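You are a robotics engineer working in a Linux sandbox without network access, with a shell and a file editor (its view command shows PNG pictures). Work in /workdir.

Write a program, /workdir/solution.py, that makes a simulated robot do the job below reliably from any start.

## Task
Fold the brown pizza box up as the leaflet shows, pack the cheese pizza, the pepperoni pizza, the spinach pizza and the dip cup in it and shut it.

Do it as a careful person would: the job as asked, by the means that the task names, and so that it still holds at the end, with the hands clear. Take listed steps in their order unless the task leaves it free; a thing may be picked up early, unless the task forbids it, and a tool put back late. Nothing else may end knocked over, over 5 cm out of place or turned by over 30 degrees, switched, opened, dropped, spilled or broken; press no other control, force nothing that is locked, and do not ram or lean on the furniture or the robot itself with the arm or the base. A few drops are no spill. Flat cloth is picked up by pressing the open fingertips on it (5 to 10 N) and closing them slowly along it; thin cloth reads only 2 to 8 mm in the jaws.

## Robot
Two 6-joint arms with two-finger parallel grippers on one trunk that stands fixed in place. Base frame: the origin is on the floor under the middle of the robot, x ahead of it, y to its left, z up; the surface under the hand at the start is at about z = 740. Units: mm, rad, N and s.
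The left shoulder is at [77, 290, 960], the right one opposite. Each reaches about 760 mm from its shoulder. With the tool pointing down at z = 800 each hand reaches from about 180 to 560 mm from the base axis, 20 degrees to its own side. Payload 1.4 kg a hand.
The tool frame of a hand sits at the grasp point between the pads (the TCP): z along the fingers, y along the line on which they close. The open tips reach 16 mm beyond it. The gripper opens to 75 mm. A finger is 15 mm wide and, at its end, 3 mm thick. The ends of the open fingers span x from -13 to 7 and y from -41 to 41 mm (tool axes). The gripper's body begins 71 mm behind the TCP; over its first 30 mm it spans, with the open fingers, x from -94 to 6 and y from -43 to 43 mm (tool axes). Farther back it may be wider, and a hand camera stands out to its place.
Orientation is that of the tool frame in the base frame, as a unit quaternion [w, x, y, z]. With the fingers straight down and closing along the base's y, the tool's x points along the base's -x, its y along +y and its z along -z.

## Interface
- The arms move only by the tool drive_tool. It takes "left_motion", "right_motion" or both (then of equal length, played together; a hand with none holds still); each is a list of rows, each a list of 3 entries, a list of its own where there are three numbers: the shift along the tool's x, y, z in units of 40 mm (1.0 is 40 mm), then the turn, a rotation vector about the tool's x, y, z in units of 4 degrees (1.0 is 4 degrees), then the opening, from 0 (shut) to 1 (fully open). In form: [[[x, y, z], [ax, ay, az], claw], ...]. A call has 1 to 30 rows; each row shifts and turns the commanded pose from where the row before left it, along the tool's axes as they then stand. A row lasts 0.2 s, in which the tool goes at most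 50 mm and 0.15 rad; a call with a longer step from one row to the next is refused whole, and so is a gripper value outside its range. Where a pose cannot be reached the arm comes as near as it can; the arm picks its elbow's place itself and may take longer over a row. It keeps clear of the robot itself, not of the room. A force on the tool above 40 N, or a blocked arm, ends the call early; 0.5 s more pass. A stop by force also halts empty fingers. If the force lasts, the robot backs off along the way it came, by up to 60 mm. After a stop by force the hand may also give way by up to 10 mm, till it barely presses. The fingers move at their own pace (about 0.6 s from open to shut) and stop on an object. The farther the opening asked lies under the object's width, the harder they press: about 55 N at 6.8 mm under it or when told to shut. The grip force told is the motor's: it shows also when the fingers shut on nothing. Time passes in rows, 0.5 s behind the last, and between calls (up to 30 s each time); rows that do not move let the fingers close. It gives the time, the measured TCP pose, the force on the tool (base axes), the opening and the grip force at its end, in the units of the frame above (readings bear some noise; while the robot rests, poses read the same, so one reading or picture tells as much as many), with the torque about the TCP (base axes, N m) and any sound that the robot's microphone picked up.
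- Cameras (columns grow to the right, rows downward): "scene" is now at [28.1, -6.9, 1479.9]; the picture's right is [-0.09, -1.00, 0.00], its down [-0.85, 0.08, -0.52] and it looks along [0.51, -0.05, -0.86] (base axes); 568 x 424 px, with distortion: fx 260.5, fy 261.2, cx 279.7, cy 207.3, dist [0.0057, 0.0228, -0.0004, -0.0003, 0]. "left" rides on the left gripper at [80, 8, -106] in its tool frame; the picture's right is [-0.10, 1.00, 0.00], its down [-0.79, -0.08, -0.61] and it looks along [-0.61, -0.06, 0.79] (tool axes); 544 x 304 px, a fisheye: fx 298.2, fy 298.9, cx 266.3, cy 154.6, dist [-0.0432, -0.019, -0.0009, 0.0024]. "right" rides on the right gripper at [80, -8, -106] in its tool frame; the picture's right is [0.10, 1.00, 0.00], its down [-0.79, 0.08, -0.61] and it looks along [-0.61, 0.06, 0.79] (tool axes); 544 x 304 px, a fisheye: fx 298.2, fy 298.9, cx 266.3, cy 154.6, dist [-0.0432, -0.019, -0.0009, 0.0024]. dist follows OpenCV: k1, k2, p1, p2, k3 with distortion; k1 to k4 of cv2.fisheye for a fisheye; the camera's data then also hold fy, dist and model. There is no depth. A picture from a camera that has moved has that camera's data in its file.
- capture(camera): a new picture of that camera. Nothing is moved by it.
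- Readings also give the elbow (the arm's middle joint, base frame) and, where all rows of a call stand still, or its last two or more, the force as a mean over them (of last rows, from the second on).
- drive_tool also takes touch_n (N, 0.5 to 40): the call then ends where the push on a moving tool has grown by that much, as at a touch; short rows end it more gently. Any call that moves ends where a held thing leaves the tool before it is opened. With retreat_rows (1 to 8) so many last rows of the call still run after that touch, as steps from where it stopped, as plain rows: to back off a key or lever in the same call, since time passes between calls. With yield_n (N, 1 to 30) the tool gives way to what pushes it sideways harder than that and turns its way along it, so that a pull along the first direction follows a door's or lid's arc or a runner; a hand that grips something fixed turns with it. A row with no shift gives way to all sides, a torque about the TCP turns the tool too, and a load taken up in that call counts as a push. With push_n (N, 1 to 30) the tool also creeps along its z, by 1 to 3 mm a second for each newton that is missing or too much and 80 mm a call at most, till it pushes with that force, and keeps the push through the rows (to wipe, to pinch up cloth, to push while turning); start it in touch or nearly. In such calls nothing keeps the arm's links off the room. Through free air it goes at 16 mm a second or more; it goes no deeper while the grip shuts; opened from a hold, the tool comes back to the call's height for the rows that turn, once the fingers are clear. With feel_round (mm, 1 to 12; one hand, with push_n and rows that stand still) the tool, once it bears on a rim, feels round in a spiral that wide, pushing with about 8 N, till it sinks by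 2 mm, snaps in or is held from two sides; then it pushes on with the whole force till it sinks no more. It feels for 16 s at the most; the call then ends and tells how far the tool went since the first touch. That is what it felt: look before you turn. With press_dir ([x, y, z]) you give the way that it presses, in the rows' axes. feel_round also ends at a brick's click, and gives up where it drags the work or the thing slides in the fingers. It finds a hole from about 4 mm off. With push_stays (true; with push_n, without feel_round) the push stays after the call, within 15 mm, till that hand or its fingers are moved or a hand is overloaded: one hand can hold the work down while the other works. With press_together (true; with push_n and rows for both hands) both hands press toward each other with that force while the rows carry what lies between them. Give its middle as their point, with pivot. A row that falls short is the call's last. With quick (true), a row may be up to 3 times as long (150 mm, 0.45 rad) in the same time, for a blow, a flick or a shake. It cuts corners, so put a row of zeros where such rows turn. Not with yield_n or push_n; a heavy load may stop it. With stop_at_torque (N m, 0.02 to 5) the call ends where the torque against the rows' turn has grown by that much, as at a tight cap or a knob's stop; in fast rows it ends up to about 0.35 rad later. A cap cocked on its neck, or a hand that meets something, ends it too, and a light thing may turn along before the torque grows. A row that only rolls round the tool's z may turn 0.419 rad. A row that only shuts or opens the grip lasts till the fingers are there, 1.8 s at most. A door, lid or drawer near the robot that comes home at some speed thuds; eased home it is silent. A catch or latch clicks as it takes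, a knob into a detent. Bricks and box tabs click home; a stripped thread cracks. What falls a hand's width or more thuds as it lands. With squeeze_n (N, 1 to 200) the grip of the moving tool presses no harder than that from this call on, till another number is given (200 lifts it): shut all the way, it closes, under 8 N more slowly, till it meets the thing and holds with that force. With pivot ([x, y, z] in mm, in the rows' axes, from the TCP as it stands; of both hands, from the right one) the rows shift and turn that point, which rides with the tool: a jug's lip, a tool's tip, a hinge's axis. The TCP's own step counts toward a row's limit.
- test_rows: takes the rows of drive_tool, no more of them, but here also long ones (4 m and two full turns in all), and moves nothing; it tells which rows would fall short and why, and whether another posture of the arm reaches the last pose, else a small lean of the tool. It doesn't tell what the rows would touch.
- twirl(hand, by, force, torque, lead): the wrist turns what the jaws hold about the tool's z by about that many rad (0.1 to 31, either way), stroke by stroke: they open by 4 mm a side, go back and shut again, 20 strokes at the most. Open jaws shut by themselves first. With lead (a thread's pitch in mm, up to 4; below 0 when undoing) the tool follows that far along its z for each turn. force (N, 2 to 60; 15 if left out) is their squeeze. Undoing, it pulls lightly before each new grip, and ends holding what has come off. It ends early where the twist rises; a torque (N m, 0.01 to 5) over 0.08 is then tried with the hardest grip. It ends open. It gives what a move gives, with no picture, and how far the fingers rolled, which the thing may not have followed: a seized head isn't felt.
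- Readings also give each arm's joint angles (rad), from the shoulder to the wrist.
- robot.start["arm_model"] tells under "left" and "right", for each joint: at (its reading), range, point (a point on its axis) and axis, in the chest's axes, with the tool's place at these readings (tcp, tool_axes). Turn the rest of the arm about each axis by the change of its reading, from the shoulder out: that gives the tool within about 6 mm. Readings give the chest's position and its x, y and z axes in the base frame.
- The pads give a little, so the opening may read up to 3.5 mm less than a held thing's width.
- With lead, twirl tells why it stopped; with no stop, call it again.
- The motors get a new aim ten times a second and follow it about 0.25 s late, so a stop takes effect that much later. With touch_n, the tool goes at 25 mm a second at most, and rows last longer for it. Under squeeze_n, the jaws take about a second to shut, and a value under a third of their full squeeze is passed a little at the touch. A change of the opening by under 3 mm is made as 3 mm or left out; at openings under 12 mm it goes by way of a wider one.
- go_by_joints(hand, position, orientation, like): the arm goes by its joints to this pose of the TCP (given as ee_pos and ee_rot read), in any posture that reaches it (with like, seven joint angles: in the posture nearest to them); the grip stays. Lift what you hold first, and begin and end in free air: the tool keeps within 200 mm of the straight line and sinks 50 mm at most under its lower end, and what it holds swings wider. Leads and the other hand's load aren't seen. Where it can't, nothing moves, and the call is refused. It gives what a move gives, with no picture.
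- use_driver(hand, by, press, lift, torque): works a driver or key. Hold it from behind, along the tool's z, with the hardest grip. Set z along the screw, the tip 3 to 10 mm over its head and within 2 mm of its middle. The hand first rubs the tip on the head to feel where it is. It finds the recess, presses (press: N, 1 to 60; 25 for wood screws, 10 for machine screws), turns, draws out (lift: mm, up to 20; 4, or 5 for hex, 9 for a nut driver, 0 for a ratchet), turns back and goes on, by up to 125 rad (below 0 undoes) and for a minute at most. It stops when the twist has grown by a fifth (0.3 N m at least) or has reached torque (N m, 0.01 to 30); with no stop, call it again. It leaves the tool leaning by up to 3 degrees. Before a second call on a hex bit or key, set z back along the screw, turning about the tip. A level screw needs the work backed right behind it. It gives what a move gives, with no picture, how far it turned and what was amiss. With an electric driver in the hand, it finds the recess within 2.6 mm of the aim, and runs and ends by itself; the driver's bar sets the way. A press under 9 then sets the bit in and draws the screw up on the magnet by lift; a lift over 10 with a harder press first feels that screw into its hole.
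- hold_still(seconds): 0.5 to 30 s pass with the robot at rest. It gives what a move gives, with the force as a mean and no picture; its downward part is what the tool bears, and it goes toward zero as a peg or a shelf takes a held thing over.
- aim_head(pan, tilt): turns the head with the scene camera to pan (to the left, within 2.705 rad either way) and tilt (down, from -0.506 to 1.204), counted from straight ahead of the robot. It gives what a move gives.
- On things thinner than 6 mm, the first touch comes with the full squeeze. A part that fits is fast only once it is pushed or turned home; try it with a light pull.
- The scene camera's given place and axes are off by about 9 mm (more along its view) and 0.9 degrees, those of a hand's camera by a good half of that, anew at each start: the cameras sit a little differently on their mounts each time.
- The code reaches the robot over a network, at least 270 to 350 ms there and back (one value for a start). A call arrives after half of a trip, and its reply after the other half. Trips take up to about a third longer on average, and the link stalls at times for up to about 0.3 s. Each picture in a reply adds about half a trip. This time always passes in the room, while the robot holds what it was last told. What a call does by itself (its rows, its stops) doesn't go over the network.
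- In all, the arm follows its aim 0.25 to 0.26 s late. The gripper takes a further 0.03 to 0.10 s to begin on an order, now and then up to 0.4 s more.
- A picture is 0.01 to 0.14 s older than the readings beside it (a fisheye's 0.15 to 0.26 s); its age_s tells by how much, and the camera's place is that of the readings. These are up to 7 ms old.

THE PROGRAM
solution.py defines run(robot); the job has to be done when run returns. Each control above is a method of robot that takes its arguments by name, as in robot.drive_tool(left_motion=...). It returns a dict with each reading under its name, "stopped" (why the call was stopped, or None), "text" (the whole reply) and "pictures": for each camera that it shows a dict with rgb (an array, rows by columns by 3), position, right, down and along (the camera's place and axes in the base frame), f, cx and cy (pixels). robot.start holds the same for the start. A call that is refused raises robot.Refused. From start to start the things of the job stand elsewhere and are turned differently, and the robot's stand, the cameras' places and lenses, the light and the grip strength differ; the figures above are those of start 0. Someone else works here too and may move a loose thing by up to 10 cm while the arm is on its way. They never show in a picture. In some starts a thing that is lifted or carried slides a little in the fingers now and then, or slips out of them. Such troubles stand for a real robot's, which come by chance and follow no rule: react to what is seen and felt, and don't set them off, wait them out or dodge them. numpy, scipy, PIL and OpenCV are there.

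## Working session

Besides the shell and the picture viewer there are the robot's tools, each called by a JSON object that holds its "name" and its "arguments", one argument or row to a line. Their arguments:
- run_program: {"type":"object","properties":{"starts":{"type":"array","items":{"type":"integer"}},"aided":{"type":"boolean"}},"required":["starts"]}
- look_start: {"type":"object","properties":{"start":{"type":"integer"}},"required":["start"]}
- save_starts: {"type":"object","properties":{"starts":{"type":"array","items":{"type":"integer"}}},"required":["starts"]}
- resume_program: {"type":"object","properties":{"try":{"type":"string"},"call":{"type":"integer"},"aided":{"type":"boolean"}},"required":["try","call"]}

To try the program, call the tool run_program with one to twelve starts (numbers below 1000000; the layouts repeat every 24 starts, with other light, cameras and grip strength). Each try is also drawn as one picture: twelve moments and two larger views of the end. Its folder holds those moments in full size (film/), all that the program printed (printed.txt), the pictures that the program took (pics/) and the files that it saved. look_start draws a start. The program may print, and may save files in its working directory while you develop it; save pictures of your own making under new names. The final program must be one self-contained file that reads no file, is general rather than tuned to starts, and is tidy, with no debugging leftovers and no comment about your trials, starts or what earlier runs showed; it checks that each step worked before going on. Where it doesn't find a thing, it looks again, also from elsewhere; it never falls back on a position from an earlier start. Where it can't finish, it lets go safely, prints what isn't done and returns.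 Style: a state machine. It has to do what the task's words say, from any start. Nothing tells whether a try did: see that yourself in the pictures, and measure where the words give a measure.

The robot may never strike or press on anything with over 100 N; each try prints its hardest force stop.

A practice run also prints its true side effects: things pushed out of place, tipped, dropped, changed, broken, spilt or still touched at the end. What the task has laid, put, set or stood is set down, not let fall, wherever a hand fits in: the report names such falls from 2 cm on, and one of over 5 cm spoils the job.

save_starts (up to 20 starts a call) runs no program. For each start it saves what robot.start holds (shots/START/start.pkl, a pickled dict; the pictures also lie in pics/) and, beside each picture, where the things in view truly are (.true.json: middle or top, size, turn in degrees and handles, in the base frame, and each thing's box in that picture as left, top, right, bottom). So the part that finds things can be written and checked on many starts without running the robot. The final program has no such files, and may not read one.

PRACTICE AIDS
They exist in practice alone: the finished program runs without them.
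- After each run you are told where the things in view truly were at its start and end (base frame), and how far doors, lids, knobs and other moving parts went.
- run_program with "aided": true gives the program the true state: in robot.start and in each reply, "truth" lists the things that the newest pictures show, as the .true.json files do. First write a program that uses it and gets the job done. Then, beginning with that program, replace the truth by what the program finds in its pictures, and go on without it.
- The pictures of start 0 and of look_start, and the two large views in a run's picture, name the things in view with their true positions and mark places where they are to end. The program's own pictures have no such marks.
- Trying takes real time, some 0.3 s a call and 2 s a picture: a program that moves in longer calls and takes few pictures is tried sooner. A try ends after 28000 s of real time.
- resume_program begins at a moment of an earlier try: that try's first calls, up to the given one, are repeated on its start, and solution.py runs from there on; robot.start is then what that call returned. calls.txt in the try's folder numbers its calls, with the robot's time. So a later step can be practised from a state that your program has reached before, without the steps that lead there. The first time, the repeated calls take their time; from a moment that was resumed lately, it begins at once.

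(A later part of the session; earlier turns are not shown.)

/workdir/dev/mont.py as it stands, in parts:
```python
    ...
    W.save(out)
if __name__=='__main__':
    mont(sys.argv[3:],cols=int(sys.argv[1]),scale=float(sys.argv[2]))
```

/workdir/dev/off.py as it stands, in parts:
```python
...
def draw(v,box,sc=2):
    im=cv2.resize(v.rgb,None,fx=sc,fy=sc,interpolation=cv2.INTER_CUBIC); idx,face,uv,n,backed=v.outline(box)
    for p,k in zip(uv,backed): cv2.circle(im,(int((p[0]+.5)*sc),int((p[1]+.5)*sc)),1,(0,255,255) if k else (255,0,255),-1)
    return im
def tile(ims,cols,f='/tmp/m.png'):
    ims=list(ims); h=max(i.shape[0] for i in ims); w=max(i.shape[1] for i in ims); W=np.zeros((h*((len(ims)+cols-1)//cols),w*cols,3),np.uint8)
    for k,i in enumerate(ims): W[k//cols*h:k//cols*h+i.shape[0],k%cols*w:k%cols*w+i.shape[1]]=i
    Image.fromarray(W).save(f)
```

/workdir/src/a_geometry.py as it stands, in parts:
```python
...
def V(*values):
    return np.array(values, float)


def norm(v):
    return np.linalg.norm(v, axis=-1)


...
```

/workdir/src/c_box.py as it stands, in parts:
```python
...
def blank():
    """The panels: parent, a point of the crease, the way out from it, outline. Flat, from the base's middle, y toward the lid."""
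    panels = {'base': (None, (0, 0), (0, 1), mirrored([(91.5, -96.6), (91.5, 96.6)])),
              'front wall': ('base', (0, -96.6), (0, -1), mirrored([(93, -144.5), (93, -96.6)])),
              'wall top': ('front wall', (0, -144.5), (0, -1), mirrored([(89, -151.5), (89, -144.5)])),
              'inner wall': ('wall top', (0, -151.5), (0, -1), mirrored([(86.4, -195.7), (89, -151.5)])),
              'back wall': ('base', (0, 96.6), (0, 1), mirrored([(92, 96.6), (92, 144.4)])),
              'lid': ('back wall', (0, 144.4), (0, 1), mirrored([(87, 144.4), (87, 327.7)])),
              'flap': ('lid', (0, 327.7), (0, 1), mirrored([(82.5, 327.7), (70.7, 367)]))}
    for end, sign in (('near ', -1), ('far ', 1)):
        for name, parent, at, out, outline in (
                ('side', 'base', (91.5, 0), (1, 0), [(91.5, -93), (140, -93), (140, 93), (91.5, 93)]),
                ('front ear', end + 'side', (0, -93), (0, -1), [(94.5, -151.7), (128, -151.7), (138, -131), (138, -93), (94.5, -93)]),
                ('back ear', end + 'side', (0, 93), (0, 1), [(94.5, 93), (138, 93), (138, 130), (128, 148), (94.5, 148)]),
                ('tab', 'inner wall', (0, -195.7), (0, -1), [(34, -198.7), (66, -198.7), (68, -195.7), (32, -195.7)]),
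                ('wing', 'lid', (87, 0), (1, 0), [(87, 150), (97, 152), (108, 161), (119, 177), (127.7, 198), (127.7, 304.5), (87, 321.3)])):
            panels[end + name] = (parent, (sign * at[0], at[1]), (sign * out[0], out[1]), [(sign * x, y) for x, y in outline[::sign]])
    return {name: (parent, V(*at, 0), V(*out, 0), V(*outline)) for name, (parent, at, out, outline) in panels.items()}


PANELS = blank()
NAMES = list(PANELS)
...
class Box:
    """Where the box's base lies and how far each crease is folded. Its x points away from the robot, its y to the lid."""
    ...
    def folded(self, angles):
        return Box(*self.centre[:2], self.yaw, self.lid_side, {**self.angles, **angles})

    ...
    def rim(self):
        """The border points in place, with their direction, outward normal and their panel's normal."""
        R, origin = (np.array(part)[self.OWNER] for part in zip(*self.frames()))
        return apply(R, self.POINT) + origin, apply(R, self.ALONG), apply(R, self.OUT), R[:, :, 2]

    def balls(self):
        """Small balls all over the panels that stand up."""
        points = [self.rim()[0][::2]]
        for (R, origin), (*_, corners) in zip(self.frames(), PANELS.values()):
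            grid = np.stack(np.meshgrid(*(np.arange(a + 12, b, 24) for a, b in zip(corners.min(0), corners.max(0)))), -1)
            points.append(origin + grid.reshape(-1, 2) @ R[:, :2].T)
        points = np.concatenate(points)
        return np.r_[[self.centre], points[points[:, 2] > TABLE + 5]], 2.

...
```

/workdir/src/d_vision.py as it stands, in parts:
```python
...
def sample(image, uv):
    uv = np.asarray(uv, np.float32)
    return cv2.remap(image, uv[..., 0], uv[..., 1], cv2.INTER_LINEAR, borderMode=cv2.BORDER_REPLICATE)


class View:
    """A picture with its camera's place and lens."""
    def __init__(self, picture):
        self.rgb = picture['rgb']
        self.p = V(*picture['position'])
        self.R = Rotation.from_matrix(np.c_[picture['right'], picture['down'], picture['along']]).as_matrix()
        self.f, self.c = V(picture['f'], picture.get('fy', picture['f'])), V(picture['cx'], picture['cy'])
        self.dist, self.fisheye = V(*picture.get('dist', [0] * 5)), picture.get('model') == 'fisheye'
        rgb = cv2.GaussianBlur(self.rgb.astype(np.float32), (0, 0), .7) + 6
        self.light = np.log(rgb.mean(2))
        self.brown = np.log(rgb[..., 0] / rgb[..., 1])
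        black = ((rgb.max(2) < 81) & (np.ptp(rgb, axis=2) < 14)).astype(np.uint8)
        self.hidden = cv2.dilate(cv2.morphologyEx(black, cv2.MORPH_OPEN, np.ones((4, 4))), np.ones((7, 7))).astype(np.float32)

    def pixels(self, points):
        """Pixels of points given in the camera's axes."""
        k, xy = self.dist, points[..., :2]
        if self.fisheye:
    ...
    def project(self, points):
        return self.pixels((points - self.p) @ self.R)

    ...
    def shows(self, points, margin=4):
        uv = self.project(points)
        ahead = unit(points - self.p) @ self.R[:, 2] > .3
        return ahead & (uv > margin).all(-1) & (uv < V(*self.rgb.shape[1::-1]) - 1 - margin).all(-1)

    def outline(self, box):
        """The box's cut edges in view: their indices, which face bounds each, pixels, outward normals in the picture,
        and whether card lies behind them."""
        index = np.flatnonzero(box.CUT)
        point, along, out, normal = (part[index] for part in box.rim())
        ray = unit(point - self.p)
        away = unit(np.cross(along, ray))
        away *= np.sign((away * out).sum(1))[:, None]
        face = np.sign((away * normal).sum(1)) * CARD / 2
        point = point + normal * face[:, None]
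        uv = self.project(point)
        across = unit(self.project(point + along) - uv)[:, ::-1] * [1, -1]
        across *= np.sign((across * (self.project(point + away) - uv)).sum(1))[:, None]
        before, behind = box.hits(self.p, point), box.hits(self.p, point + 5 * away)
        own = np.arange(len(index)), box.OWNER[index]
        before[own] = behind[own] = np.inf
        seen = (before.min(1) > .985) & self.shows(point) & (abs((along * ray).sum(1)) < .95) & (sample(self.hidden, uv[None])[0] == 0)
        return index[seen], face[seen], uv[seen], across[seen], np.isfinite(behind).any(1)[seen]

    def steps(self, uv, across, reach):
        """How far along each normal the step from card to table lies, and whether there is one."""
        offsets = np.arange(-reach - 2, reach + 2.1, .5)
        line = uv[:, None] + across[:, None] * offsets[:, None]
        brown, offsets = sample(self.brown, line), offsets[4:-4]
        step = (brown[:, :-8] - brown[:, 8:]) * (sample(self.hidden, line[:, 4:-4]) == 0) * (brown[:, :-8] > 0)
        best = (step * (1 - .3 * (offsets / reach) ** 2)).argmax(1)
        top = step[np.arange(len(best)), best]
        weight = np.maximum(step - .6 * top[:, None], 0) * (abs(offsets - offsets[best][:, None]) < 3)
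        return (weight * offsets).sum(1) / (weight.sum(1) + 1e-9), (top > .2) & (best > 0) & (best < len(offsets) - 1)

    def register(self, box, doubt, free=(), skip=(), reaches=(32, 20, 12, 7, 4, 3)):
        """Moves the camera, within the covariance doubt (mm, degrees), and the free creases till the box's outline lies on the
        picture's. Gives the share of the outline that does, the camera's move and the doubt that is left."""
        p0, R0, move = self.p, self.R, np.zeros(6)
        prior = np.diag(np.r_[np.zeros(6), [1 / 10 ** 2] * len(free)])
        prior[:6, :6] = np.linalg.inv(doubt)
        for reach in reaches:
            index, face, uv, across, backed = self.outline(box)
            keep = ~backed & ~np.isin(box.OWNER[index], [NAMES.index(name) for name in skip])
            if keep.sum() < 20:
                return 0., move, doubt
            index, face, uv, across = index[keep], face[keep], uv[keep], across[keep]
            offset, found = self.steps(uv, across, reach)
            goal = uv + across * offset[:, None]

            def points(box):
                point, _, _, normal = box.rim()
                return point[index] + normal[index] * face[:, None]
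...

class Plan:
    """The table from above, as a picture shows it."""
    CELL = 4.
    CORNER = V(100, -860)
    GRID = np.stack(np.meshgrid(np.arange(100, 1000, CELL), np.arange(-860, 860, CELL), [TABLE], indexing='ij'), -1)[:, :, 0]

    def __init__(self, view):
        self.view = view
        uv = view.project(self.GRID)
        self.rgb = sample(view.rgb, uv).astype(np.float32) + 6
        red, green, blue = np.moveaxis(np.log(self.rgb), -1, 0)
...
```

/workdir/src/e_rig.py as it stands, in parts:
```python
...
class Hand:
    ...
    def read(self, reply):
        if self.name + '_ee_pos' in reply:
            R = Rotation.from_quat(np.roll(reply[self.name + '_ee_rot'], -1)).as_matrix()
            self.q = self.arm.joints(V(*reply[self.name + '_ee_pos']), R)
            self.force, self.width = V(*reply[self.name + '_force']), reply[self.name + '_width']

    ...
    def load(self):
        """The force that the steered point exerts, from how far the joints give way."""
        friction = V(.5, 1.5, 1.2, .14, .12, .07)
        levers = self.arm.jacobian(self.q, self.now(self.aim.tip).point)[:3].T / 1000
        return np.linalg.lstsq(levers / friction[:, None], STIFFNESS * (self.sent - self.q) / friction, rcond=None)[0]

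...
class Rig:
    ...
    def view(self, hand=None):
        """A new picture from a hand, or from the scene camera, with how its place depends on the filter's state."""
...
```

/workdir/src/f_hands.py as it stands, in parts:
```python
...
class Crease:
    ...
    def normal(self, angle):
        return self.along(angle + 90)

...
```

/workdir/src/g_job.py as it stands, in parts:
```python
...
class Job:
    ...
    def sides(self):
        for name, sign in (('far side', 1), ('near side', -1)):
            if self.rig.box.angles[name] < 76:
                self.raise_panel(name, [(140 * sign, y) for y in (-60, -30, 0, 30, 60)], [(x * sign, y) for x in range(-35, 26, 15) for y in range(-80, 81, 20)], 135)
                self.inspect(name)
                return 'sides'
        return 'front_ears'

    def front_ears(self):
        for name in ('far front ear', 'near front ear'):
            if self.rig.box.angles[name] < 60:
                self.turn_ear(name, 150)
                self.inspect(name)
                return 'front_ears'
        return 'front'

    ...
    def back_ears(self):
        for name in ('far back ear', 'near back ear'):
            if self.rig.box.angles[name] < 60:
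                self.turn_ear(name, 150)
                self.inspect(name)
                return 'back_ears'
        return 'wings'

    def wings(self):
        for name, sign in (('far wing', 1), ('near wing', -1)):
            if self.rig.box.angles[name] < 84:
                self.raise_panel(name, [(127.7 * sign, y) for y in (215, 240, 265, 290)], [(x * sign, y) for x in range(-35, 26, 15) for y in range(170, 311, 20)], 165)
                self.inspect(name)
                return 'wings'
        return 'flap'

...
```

View /tmp/m.png

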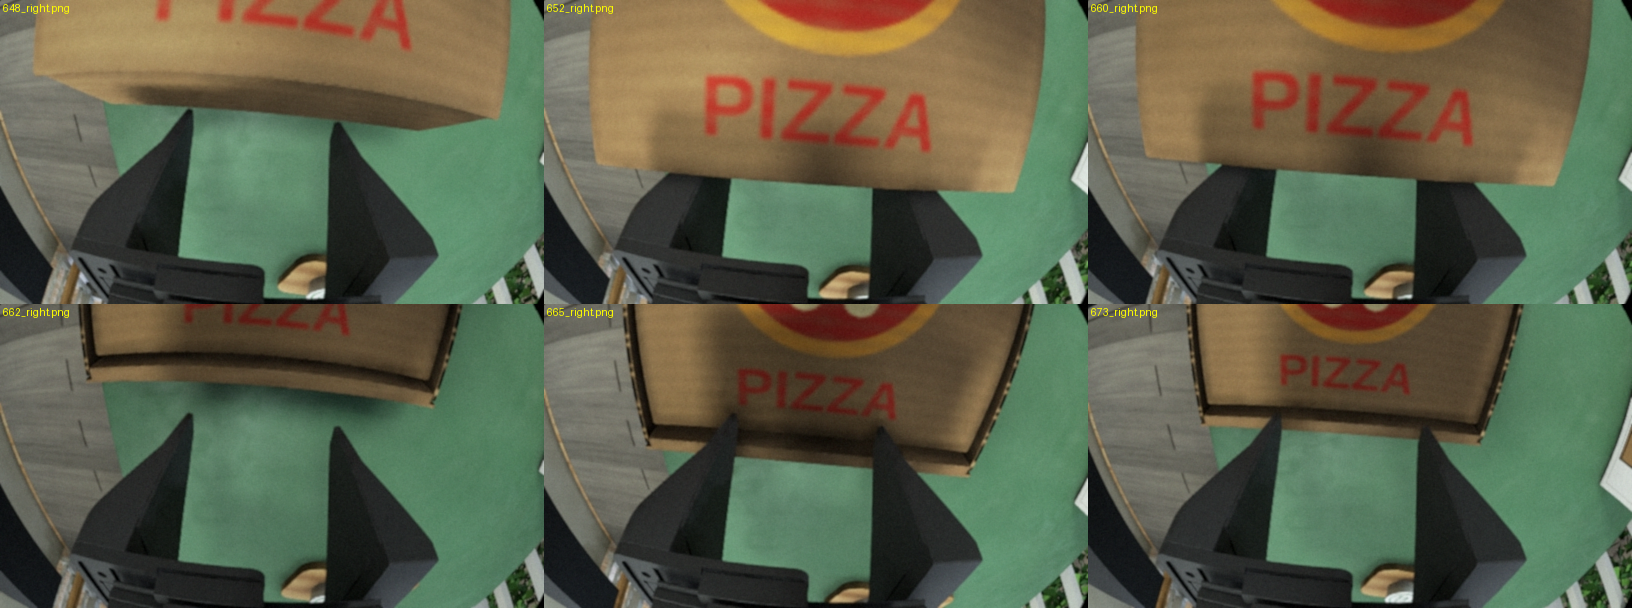

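View /workdir/runs/069_start4/film.png

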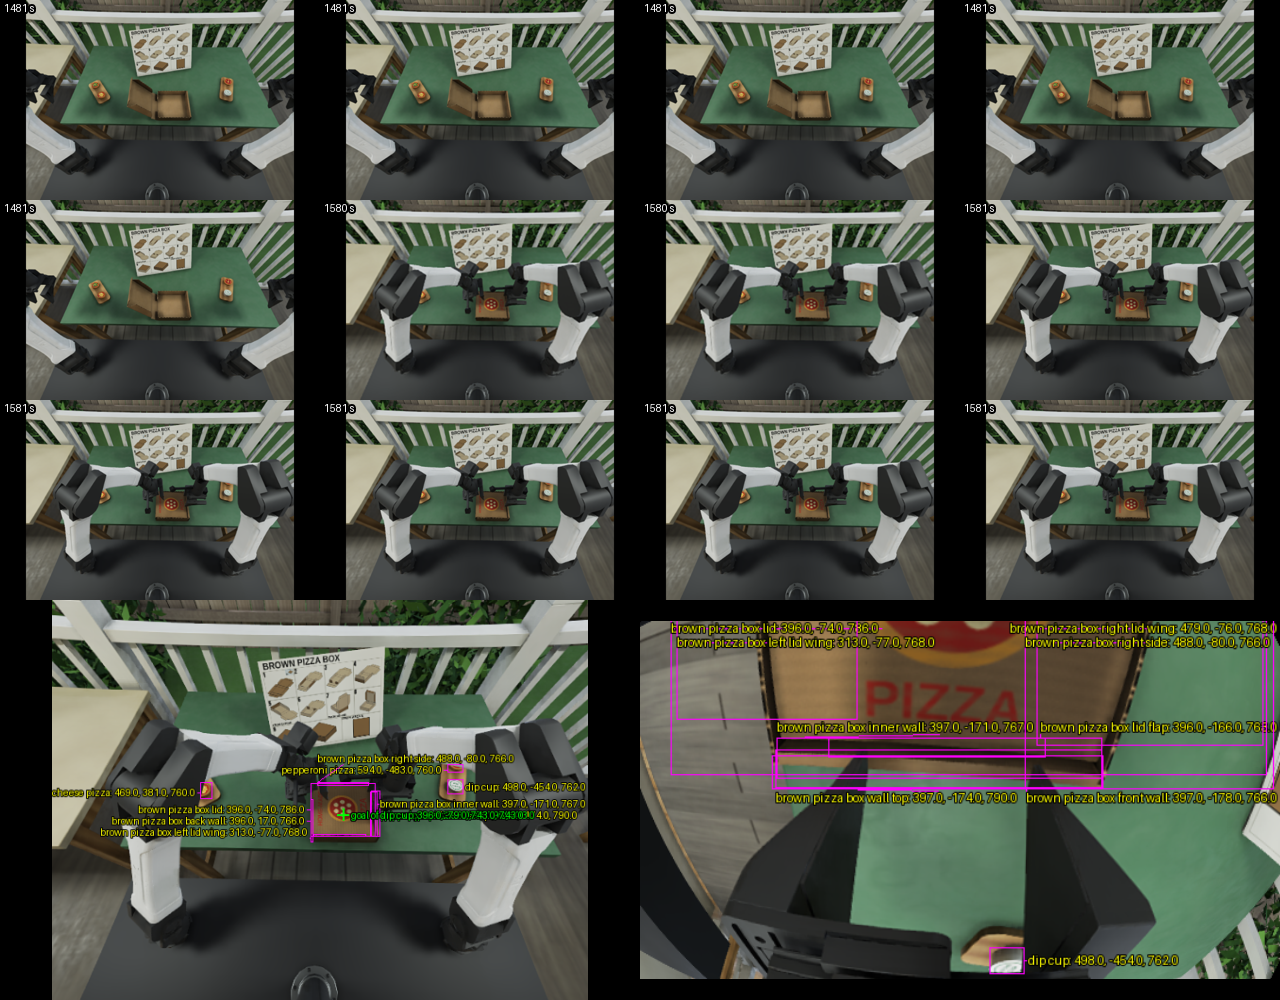

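```bash
cd /workdir; cat > /tmp/ls.py <<'P'
import pickle,glob,numpy as np
last=None
for f in sorted(glob.glob('/workdir/runs/0*/view*.pkl')):
    d=pickle.load(open(f,'rb'))
    if not d.get('true'): continue
    key=tuple(sorted((k,round(v/8)) for k,v in d['true'].items() if abs(v)>4))
    z=d['p'][2]-740
    if z>200 and key!=last:
        print(f[14:17],f[-8:-4],'H' if d['fisheye'] else 'S',round(z),' '.join(f"{''.join(w[0] for w in k.split())}{v:.0f}" for k,v in d['true'].items() if abs(v)>4)); last=key
P
python3 /tmp/ls.py | tail -70
```

```text
030 0044 S 731 
034 0122 S 730 fs15
034 0148 S 730 ns81 fs15
035 0119 H 254 
038 0125 H 254 ffe-15 fs88 fbe-15
038 0152 H 254 nfe-13 ns87 nbe-13 ffe-15 fs88 fbe-15
038 0178 H 253 nfe-13 ns87 nbe-13 fs88 fbe-15
039 0177 H 253 nfe-13 ffe86 ns87 nbe-13 fs88 fbe-15
039 0203 H 287 nfe90 ffe86 ns87 nbe-13 fs88 fbe-15
042 0251 H 255 wt47 nfe90 fw52 ffe86 ns88 nbe-13 fs88 fbe-15
042 0289 H 255 iw33 wt57 nfe89 fw52 ffe86 ns88 nbe-13 fs88 fbe-15
044 0291 H 252 iw47 wt57 fw52 nfe89 ffe86 ns88 nbe-13 fs88 fbe-15
045 0286 H 255 iw62 wt56 fw52 nfe88 ffe86 ns88 nbe-13 fs88 fbe-15
048 0288 H 257 iw99 wt80 fw90 nfe90 ffe90 ns90 nbe-13 fs90 fbe-15
050 0358 H 253 wt82 fw90 iw97 nfe90 ffe90 ns90 nbe-13 fs90 fbe85
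050 0385 H 286 wt82 fw90 iw97 nfe90 ffe90 ns90 nbe90 fs90 fbe84
061 0434 H 283 wt82 fw90 iw97 ffe90 nfe90 ns90 nbe89 fs90 fbe84 fw103
061 0473 H 281 wt82 fw90 iw97 ffe90 nw102 nfe90 ns89 nbe89 fs90 fbe84 fw104
061 0524 H 281 f100 wt82 fw90 iw97 ffe90 nw102 nfe90 ns89 nbe89 fs90 fbe84 fw103
064 0550 H 289 f100 wt82 fw90 iw97 nw102 ffe90 nfe90 ns89 nbe89 fs90 l6 fbe84 fw103
064 0601 S 730 f100 wt82 fw90 iw97 nw102 ffe90 nfe90 ns89 nbe89 fs90 l6 fbe84 fw103
065 0566 H 376 f100 wt82 fw90 iw97 nw102 ffe90 nfe90 ns89 nbe89 bw35 fs90 l22 fbe85 fw103
065 0606 S 730 f100 wt82 fw90 iw97 nw102 ffe90 nfe90 ns89 nbe88 bw35 fs90 l81 fbe85 fw103
066 0515 H 277 f62 wt82 fw90 iw97 nw102 ffe90 nfe90 ns89 nbe89 fs90 fbe84 fw103
066 0536 H 295 f64 wt82 fw90 iw97 nw102 ffe90 nfe90 ns89 nbe89 bw30 fs90 l27 fbe84 fw103
066 0539 H 231 f62 wt82 fw90 iw97 nw102 ffe90 nfe90 ns89 nbe89 bw8 fs90 l8 fbe84 fw103
066 0556 H 351 f62 wt82 fw90 iw97 nw102 ffe90 nfe90 ns89 nbe90 bw41 fs90 l11 fbe86 fw103
066 0572 H 262 f62 wt82 fw90 iw97 nw102 ffe90 nfe90 ns89 nbe90 bw90 fs90 l62 fbe90 fw103
066 0574 H 239 f71 wt82 fw90 iw97 nw102 ffe90 nfe90 ns89 nbe90 bw90 fs90 l67 fbe90 fw103
066 0576 H 230 f104 wt82 fw90 iw97 nw102 ffe90 nfe90 ns89 nbe90 bw89 fs90 l68 fbe90 fw103
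066 0578 H 209 f63 wt82 fw90 iw97 nw102 ffe90 nfe90 ns89 nbe90 bw90 fs90 l62 fbe90 fw103
066 0589 H 217 f92 wt82 fw89 iw97 nw102 ffe90 nfe90 ns89 nbe89 bw74 fs90 l52 fbe88 fw103
066 0592 H 257 f66 wt82 fw90 iw97 nw100 ffe90 nfe90 ns89 nbe89 bw76 fs90 l57 fbe88 fw103
066 0596 H 274 f66 wt82 fw90 iw97 nw100 ffe90 nfe90 ns89 nbe89 bw48 fs90 l40 fbe86 fw103
067 0570 H 264 f62 wt82 fw90 iw97 ffe90 nw102 nfe90 ns89 nbe90 bw90 fs90 l66 fbe90 fw103
067 0572 H 240 f65 wt82 fw90 iw97 ffe90 nw102 nfe90 ns89 nbe90 bw89 fs90 l70 fbe90 fw103
067 0574 H 234 f66 wt82 fw90 iw97 ffe90 nw102 nfe90 ns89 nbe89 bw86 fs90 l78 fbe89 fw103
067 0576 H 210 f62 wt82 fw90 iw97 ffe90 nw102 nfe90 ns89 nbe89 bw87 fs90 l85 fbe89 fw103
067 0578 H 200 f47 wt82 fw90 iw97 ffe90 nw102 nfe90 ns89 nbe89 bw87 fs90 l88 fbe89 fw103
067 0587 H 218 f-6 wt86 fw89 iw93 ffe90 nw101 nfe90 ns89 nbe89 bw87 fs90 l85 fbe89 fw103
067 0594 H 273 f-4 wt86 fw89 iw93 ffe90 nw101 nfe90 ns89 nbe89 bw84 fs90 l69 fbe89 fw102
068 0588 H 214 f-26 wt88 fw89 iw92 nw101 ffe90 nfe90 ns89 nbe89 bw87 fs90 l86 fbe89 fw102
069 0596 S 730 f85 wt83 fw90 iw97 nw102 ffe90 nfe90 ns90 nbe89 bw88 fs90 l94 fbe89 fw103
```

```bash
cd /workdir; cat > /tmp/v.py <<'P'
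exec(open('/workdir/dev/off.py').read())
def lv(run,n): return pickle.load(open(glob.glob(f'/workdir/runs/{run}*/view{int(n):04d}.pkl')[0],'rb'))
ims=[]
for run,n in [('038',125),('038',152),('039',177),('039',203),('042',251),('050',358),('061',473),('066',515),('066',556)]:
    ims.append(lv(run,n)['rgb'])
tile(ims,3)
P
python3 /tmp/v.py
```

```text
(no output)
```

View /tmp/m.png

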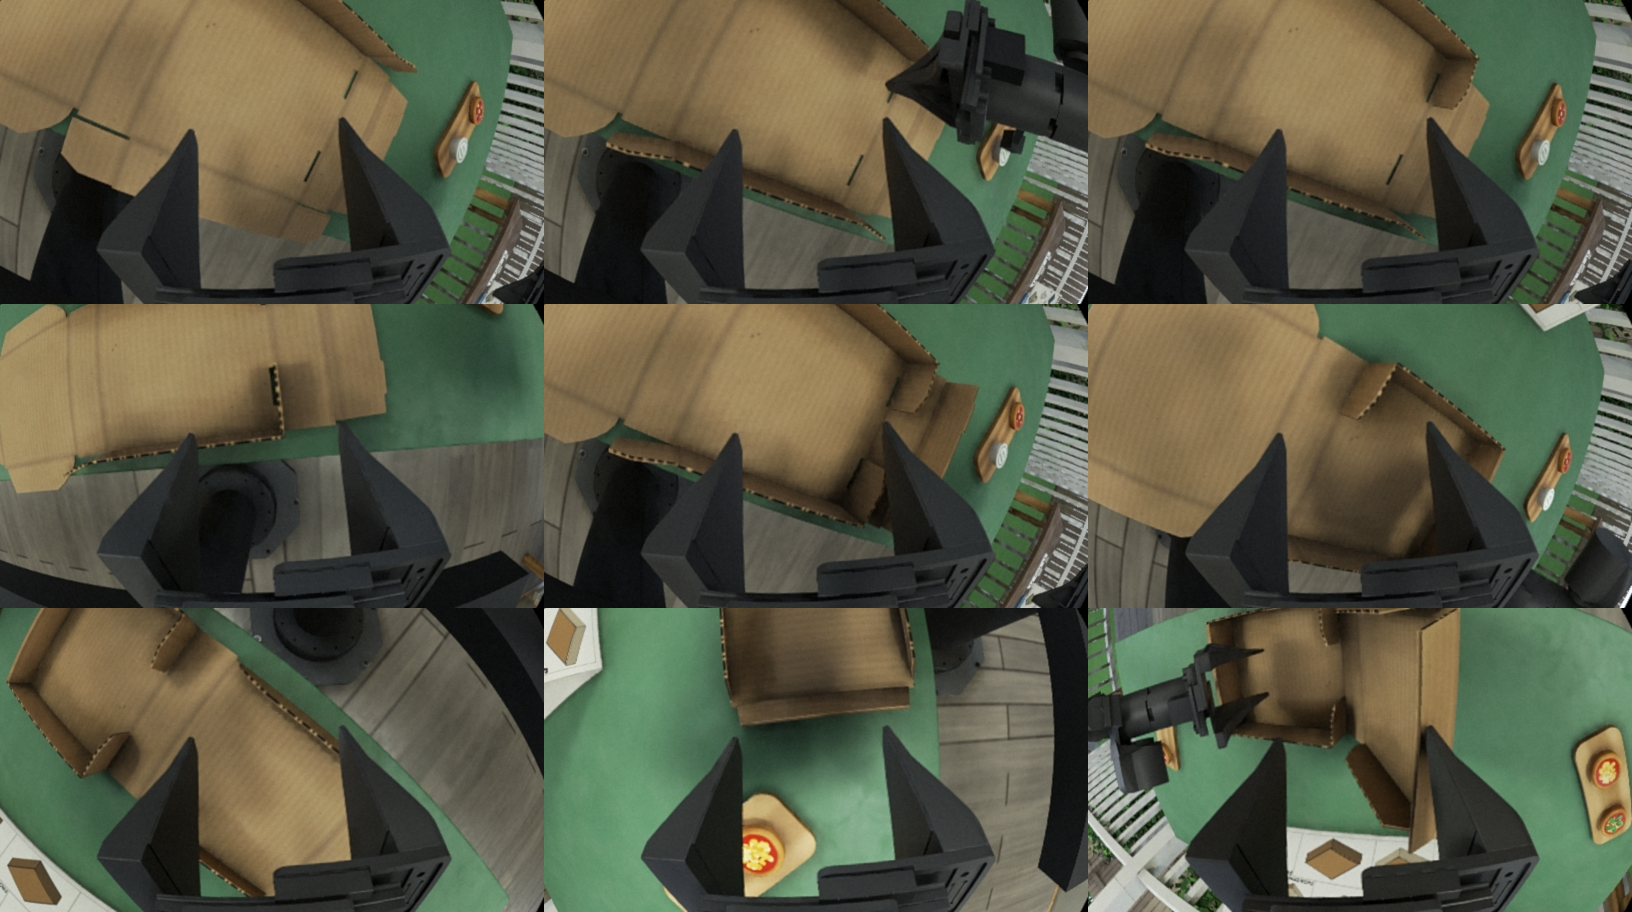

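```bash
cd /workdir; cat > /tmp/v.py <<'P'
exec(open('/workdir/dev/off.py').read())
ims=[];last=None
for f in sorted(glob.glob('/workdir/runs/0*/view*.pkl')):
    d=pickle.load(open(f,'rb'))
    if not d.get('true') or d['fisheye'] or int(f[14:17])<38: continue
    key=tuple(sorted((k,round(v/20)) for k,v in d['true'].items() if abs(v)>10))
    if key==last: continue
    last=key
    im=cv2.resize(d['rgb'][150:290,215:400],None,fx=2.2,fy=2.2,interpolation=cv2.INTER_CUBIC); cv2.putText(im,f[14:17]+' '+f[-8:-4],(3,14),0,.5,(255,255,0)); ims.append(im)
print(len(ims)); tile(ims[:20],4)
P
python3 /tmp/v.py
```

```text
22
```

View /tmp/m.png

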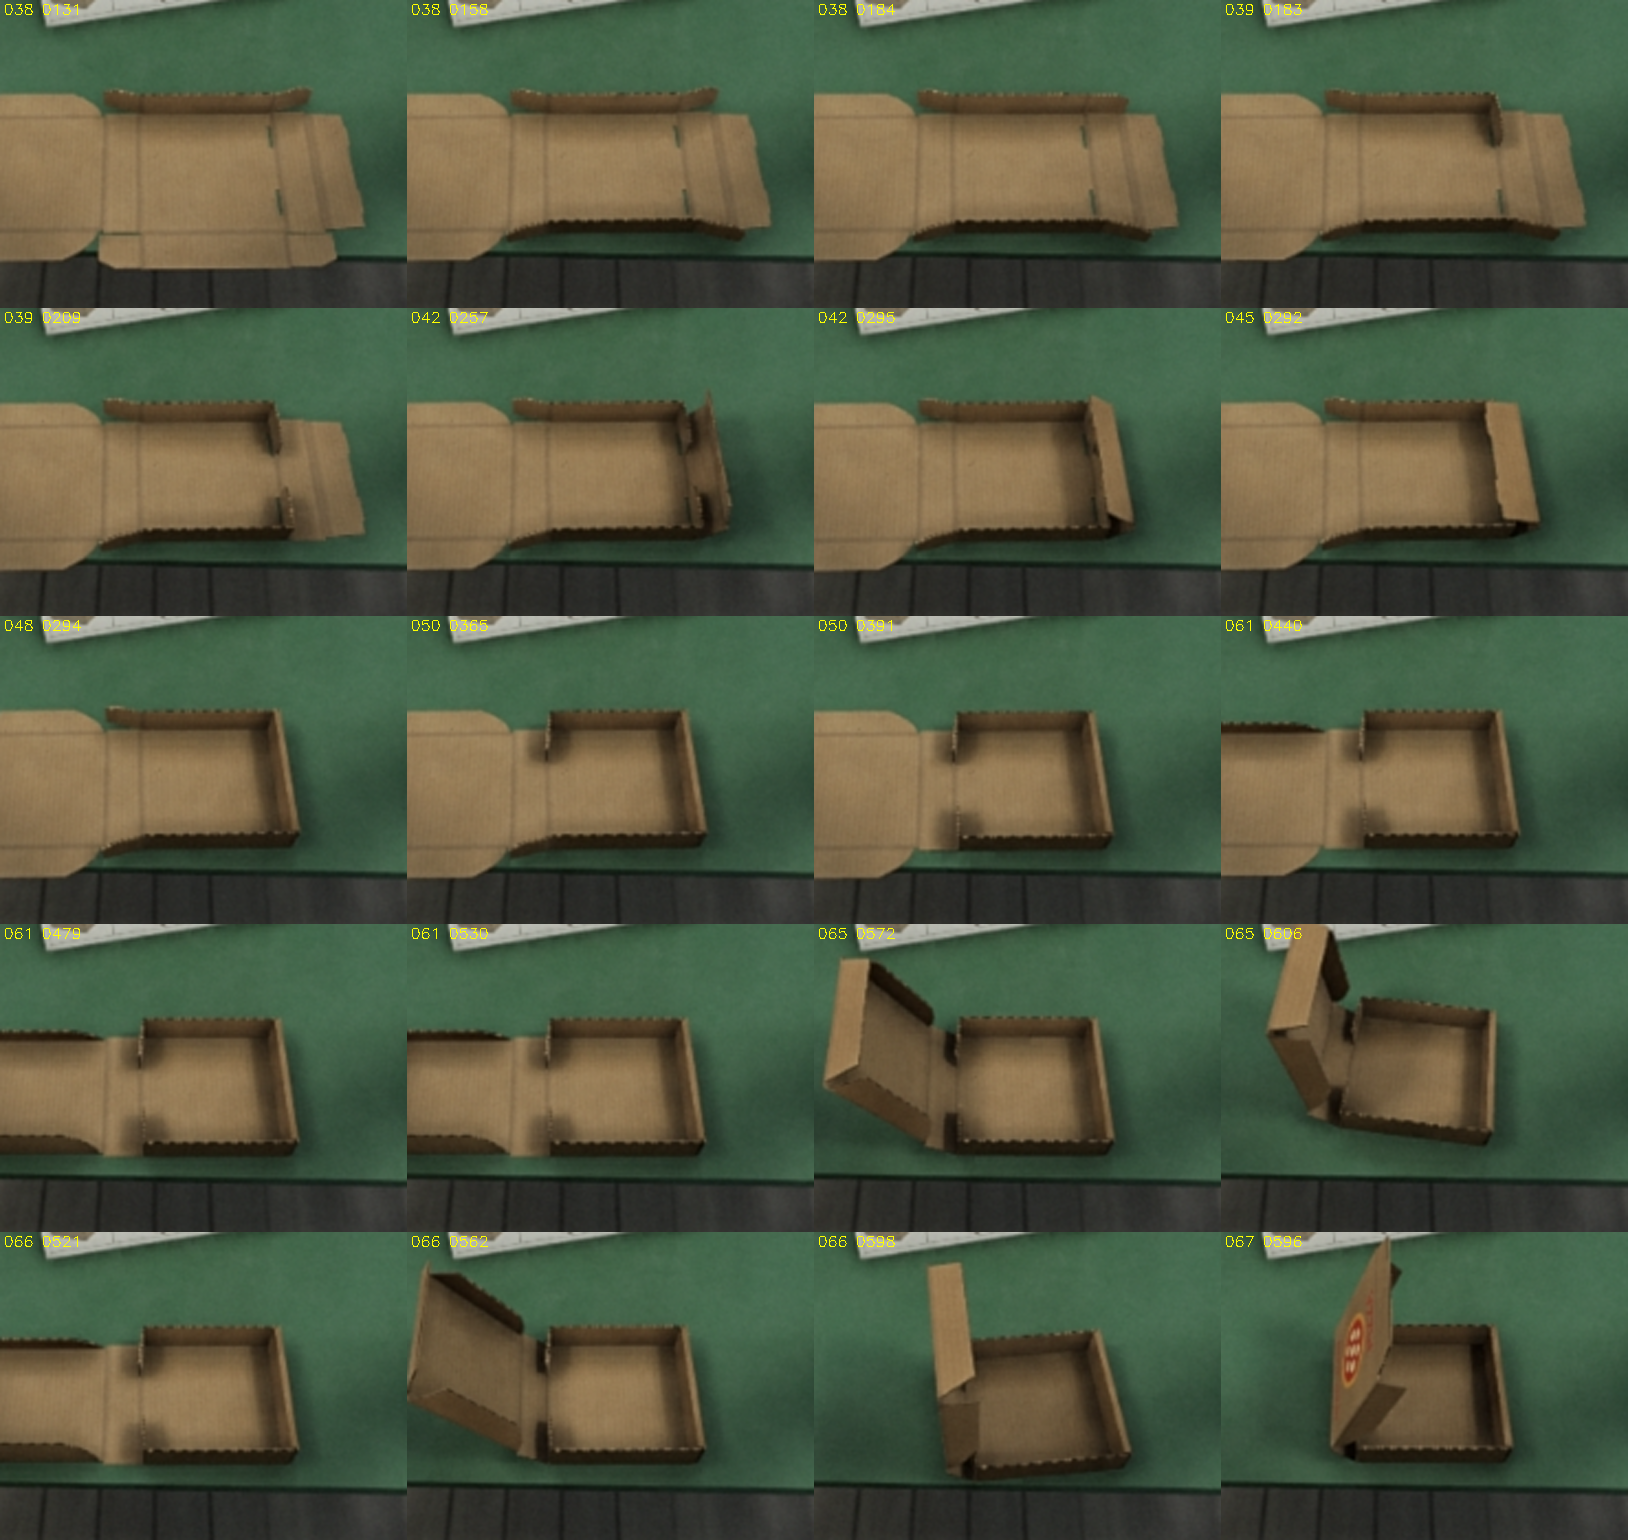

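```bash
cd /workdir; python3 - <<'P'
f='src/d_vision.py'; s=open(f).read()
s=s.replace('''        self.light = np.log(rgb.mean(2))
        self.brown = np.log(rgb[..., 0] / rgb[..., 1])
''','''        self.brown, light = np.log(rgb[..., 0] / rgb[..., 1]), np.log(rgb.mean(2))
''')
s=s.replace('''np.ones((7, 7))).astype(np.float32)
''','''np.ones((7, 7))).astype(np.float32)
        self.card = np.clip(self.brown * 8 - .2, -1, 1) * (1 - self.hidden)
        slope = np.sqrt(sum(part ** 2 for channel in (light, self.brown) for part in np.gradient(channel)))
        self.sharp = np.minimum(cv2.GaussianBlur(slope, (0, 0), 1.2 if self.fisheye else .5) / .09, 1.5) - .4
''',1)
s=s.replace('''    def outline(self, box):
        """The box's cut edges in view: their indices, which face bounds each, pixels, outward normals in the picture,
        and whether card lies behind them."""
        index = np.flatnonzero(box.CUT)
''','''    def outline(self, box, wanted=True):
        """Of the wanted border points, those in view: their indices, which face bounds each, pixels, outward normals
        in the picture, and whether card lies behind them."""
        index = np.flatnonzero(wanted & self.shows(box.rim()[0]))
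''')
s=s.replace('''        seen = (before.min(1) > .985) & self.shows(point) & (abs''','''        seen = (before.min(1) > .985) & (abs''')
s=s.replace('''    def steps(self, uv''','''    def match(self, box, moving):
        """How well the box explains the picture: by the card that it covers, and by sharp lines along the moving cut edges."""
        point, mask = box.rim()[0], np.zeros(self.card.shape, np.uint8)
        uv = self.project(point)
        for i in range(len(NAMES)):
            cv2.fillPoly(mask, [(uv[box.OWNER == i] * 8).round().astype(np.int32)], 1, shift=3)
        edges = uv[self.outline(box, box.CUT & moving)[0]]
        cell = norm(box.centre - self.p) / self.f[0] / 4
        return self.card[mask > 0].sum() * cell ** 2 + sample(self.sharp, edges).sum()

    def steps(self, uv''')
s=s.replace('''    uv = np.asarray(uv, np.float32)
    return cv2.remap(image, uv[..., 0], uv[..., 1], cv2.INTER_LINEAR, borderMode=cv2.BORDER_REPLICATE)''','''    """An image's values at a row or a table of places."""
    uv = np.asarray(uv, np.float32)
    if uv.ndim == 2:
        return sample(image, np.r_[uv, [(0, 0)]][None])[0, :-1]
    return cv2.remap(image, uv[..., 0], uv[..., 1], cv2.INTER_LINEAR, borderMode=cv2.BORDER_REPLICATE)''')
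s=s.replace("sample(self.hidden, uv[None])[0] == 0","sample(self.hidden, uv) == 0")
s=s.replace('''            index, face, uv, across, backed = self.outline(box)
            keep = ~backed & ~np.isin(box.OWNER[index], [NAMES.index(name) for name in skip])
''','''            index, face, uv, across, backed = self.outline(box, ~box.carried(skip))
            keep = ~backed
''')
s=s.replace('''

class Plan:''','''

def fold_to_fit(views, guesses, names, spreads):
    """The box, bred from the guesses by changing the named creases, that best explains the views."""
    chance, moving = np.random.default_rng(0), guesses[0].carried(names)
    rate = lambda box: (sum(view.match(box, moving) * (1 if view.fisheye else .5) for view in views), box)
    pool = [rate(box) for box in guesses]
    for spread in spreads:
        for k in range(16 * len(names) + 8):
            box = pool[k % len(pool)][1]
            turns = chance.normal(0, spread, len(names)) * (chance.random(len(names)) < 1.5 / len(names))
            pool.append(rate(box.folded({name: np.clip(box.angles[name] + turn, -35, 135) for name, turn in zip(names, turns)})))
        pool = sorted(pool, key=lambda pair: -pair[0])[:4]
    return pool[0][1]


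class Plan:''')
open(f,'w').write(s)
f='src/c_box.py'; s=open(f).read()
s=s.replace('''    def balls(self):''','''    def carried(self, names):
        """Which border points move with the creases of these panels."""
        moves = {None: False}
        for name, (parent, *_) in PANELS.items():
            moves[name] = name in names or moves[parent]
        return np.array([moves[name] for name in NAMES])[self.OWNER]

    def balls(self):''')
open(f,'w').write(s)
P
cat > /tmp/a.py <<'P'
exec(open('/workdir/dev/off.py').read())
def lv(run,n):
    d=pickle.load(open(glob.glob(f'/workdir/runs/{run}*/view{int(n):04d}.pkl')[0],'rb'))
    v=View(dict(rgb=d['rgb'],position=d['p'],right=d['R'][:,0],down=d['R'][:,1],along=d['R'][:,2],f=d['f'][0],fy=d['f'][1],cx=d['c'][0],cy=d['c'][1],dist=d['dist'],model='fisheye' if d['fisheye'] else ''))
    v.d=d; return v
def tbox(v): 
    a=dict.fromkeys(NAMES,0.); a.update({k:x for k,x in v.d['true'].items() if k in a}); p=v.d['pose']+V(-2.8,1.4,0); return Box(*p,1,a)
if __name__=='__main__':
  ims=[]
  for run,ns,names in [('038',(125,129,131),['far side','far front ear','far back ear']),('038',(152,156,158),['near side','near front ear','near back ear']),('039',(177,181,183),['far front ear']),('039',(203,207,209),['near front ear']),
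     ('042',(251,255,257),['front wall','wall top','inner wall']),('042',(289,293,295),['front wall','wall top','inner wall']),('048',(288,292,294),['front wall','wall top','inner wall']),('050',(358,363,365),['far back ear']),('050',(385,389,391),['near back ear']),
     ('061',(434,438,440),['far wing']),('061',(473,477,479),['near wing']),('066',(515,519,521),['flap']),('066',(556,560,562),['back wall','lid']),('067',(590,594,596),['back wall','lid','flap'])]:
    vs=[]
    for n in ns:
        try: vs.append(lv(run,n))
        except IndexError: print('no',run,n)
    T=tbox(vs[-1]); out=[]
    for v in vs:
        share,move,_=v.register(T.folded({}),np.diag(np.repeat([3.,.7],3)**2),skip=names,reaches=(7,4,3)); out.append(f'{share:.2f}')
    print(run,names,[round(T.angles[n]) for n in names],out)
    for use in ([vs[-1]],[vs[0],vs[-1]],[vs[1],vs[-1]]):
        t=time.time(); g=[T.folded({n:(T.angles[n]+12)*k for n in names}) for k in (0,.5,1)]
        b=fold_to_fit(use,g,names,(25,12,6,3,1.5)); c=b.folded({}); v=use[0]; p,R=v.p,v.R
        sh=v.register(c,np.diag(np.repeat([2.,.5],3)**2),free=names,reaches=(4,3))[0]
        print('    ',[round(b.angles[n]-T.angles[n],1) for n in names],[round(float(c.angles[n]-T.angles[n]),1) for n in names],f'{sh:.2f} {time.time()-t:.1f}s')
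        if v.fisheye: ims.append(draw(v,c,1))
        v.p,v.R=p,R
  tile(ims[:15],3); tile(ims[15:],3,'/tmp/m2.png')
P
python3 /tmp/a.py 2>&1 | sed 's/np.float64//g'
```

```text
038 ['far side', 'far front ear', 'far back ear'] [88, -15, -15] ['0.47', '0.44', '0.92']
     [(3.5), (4.5), (7.2)] [2.4, -2.5, -0.8] 0.91 2.1s
     [(-0.7), (0.9), (19.5)] [-0.4, -0.8, 19.5] 0.59 4.2s
     [(6.9), (-1.5), (26.8)] [9.1, -1.5, 26.8] 0.68 4.3s
038 ['near side', 'near front ear', 'near back ear'] [87, -13, -13] ['0.73', '0.88', '0.94']
     [(1.8), (2.9), (3.2)] [5.9, 0.1, 1.7] 0.95 2.2s
     [(0.5), (-1.4), (2.6)] [0.8, -0.7, 0.9] 0.81 4.3s
     [(0.2), (3.1), (5.0)] [0.2, 3.1, 5.0] 0.83 4.2s
039 ['far front ear'] [86] ['0.75', '0.35', '0.95']
     [(3.6)] [3.4] 0.94 0.9s
     [(0.7)] [0.7] 0.75 1.8s
     [(12.5)] [12.5] 0.35 1.8s
039 ['near front ear'] [90] ['0.66', '0.27', '0.95']
     [(2.5)] [2.5] 0.95 0.9s
     [(1.2)] [1.6] 0.69 1.8s
     [(1.5)] [1.5] 0.28 1.8s
042 ['front wall', 'wall top', 'inner wall'] [52, 47, 2] ['0.78', '0.27', '0.93']
     [(3.3), (-28.2), (27.3)] [2.1, -21.2, 19.6] 0.90 2.2s
     [(4.5), (-25.0), (18.1)] [-0.5, -23.5, 20.4] 0.77 4.2s
     [(-0.6), (24.9), (-29.5)] [-7.8, 28.8, -21.8] 0.53 4.2s
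042 ['front wall', 'wall top', 'inner wall'] [52, 57, 33] ['0.80', '0.21', '0.92']
     [(1.2), (-5.2), (7.3)] [-4.9, 4.2, 3.7] 0.95 2.2s
     [(4.6), (-15.3), (7.8)] [-3.8, -8.6, 10.3] 0.77 4.3s
     [(1.6), (-13.1), (10.9)] [1.7, -15.2, 9.4] 0.71 4.1s
048 ['front wall', 'wall top', 'inner wall'] [90, 80, 99] ['0.59', '0.35', '0.86']
     [(28.5), (6.4), (19.2)] [10.5, 5.2, 18.1] 0.82 2.2s
     [(1.9), (6.2), (4.1)] [-3.4, 14.7, 4.0] 0.64 4.4s
     [(37.6), (15.7), (26.7)] [1.1, 10.4, 20.7] 0.66 4.4s
050 ['far back ear'] [85] ['0.60', '0.54', '0.81']
     [(2.6)] [1.8] 0.81 1.0s
     [(2.5)] [-7.2] 0.62 1.9s
     [(2.6)] [2.6] 0.55 1.8s
050 ['near back ear'] [90] ['0.67', '0.50', '0.78']
     [(-91.6)] [-91.1] 0.79 0.9s
     [(1.2)] [1.2] 0.67 1.8s
     [(-91.6)] [-91.6] 0.50 1.7s
061 ['far wing'] [103] ['0.80', '0.55', '0.81']
     [(6.7)] [5.0] 0.82 0.9s
     [(1.2)] [17.3] 0.85 1.7s
     [(6.7)] [6.7] 0.55 1.7s
061 ['near wing'] [102] ['0.77', '0.55', '0.82']
     [(-1.6)] [7.4] 0.82 0.9s
     [(0.7)] [8.2] 0.80 1.8s
     [(-1.6)] [-1.6] 0.55 1.8s
066 ['flap'] [62] ['0.71', '0.73', '0.84']
     [(-0.4)] [-6.6] 0.85 1.0s
     [(-3.7)] [-3.3] 0.82 1.9s
     [(-0.4)] [-0.4] 0.75 1.9s
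066 ['back wall', 'lid'] [41, 11] ['0.75', '0.75', '0.67']
     [(-1.1), (-0.5)] [-8.7, 10.2] 0.81 1.7s
     [(4.4), (-5.8)] [-1.0, 1.0] 0.76 3.2s
     [(-1.1), (-0.5)] [-1.1, -0.5] 0.75 3.4s
067 ['back wall', 'lid', 'flap'] [84, 69, -4] ['0.00', '0.00', '0.90']
     [(-32.7), (-12.3), (-4.0)] [-34.7, -10.8, 2.6] 0.85 2.5s
     [(-20.1), (34.0), (-16.0)] [-10.5, 26.8, -19.3] 0.48 4.8s
     [(0.0), (1.9), (-2.1)] [1.1, -0.7, -1.9] 0.72 4.6s
```

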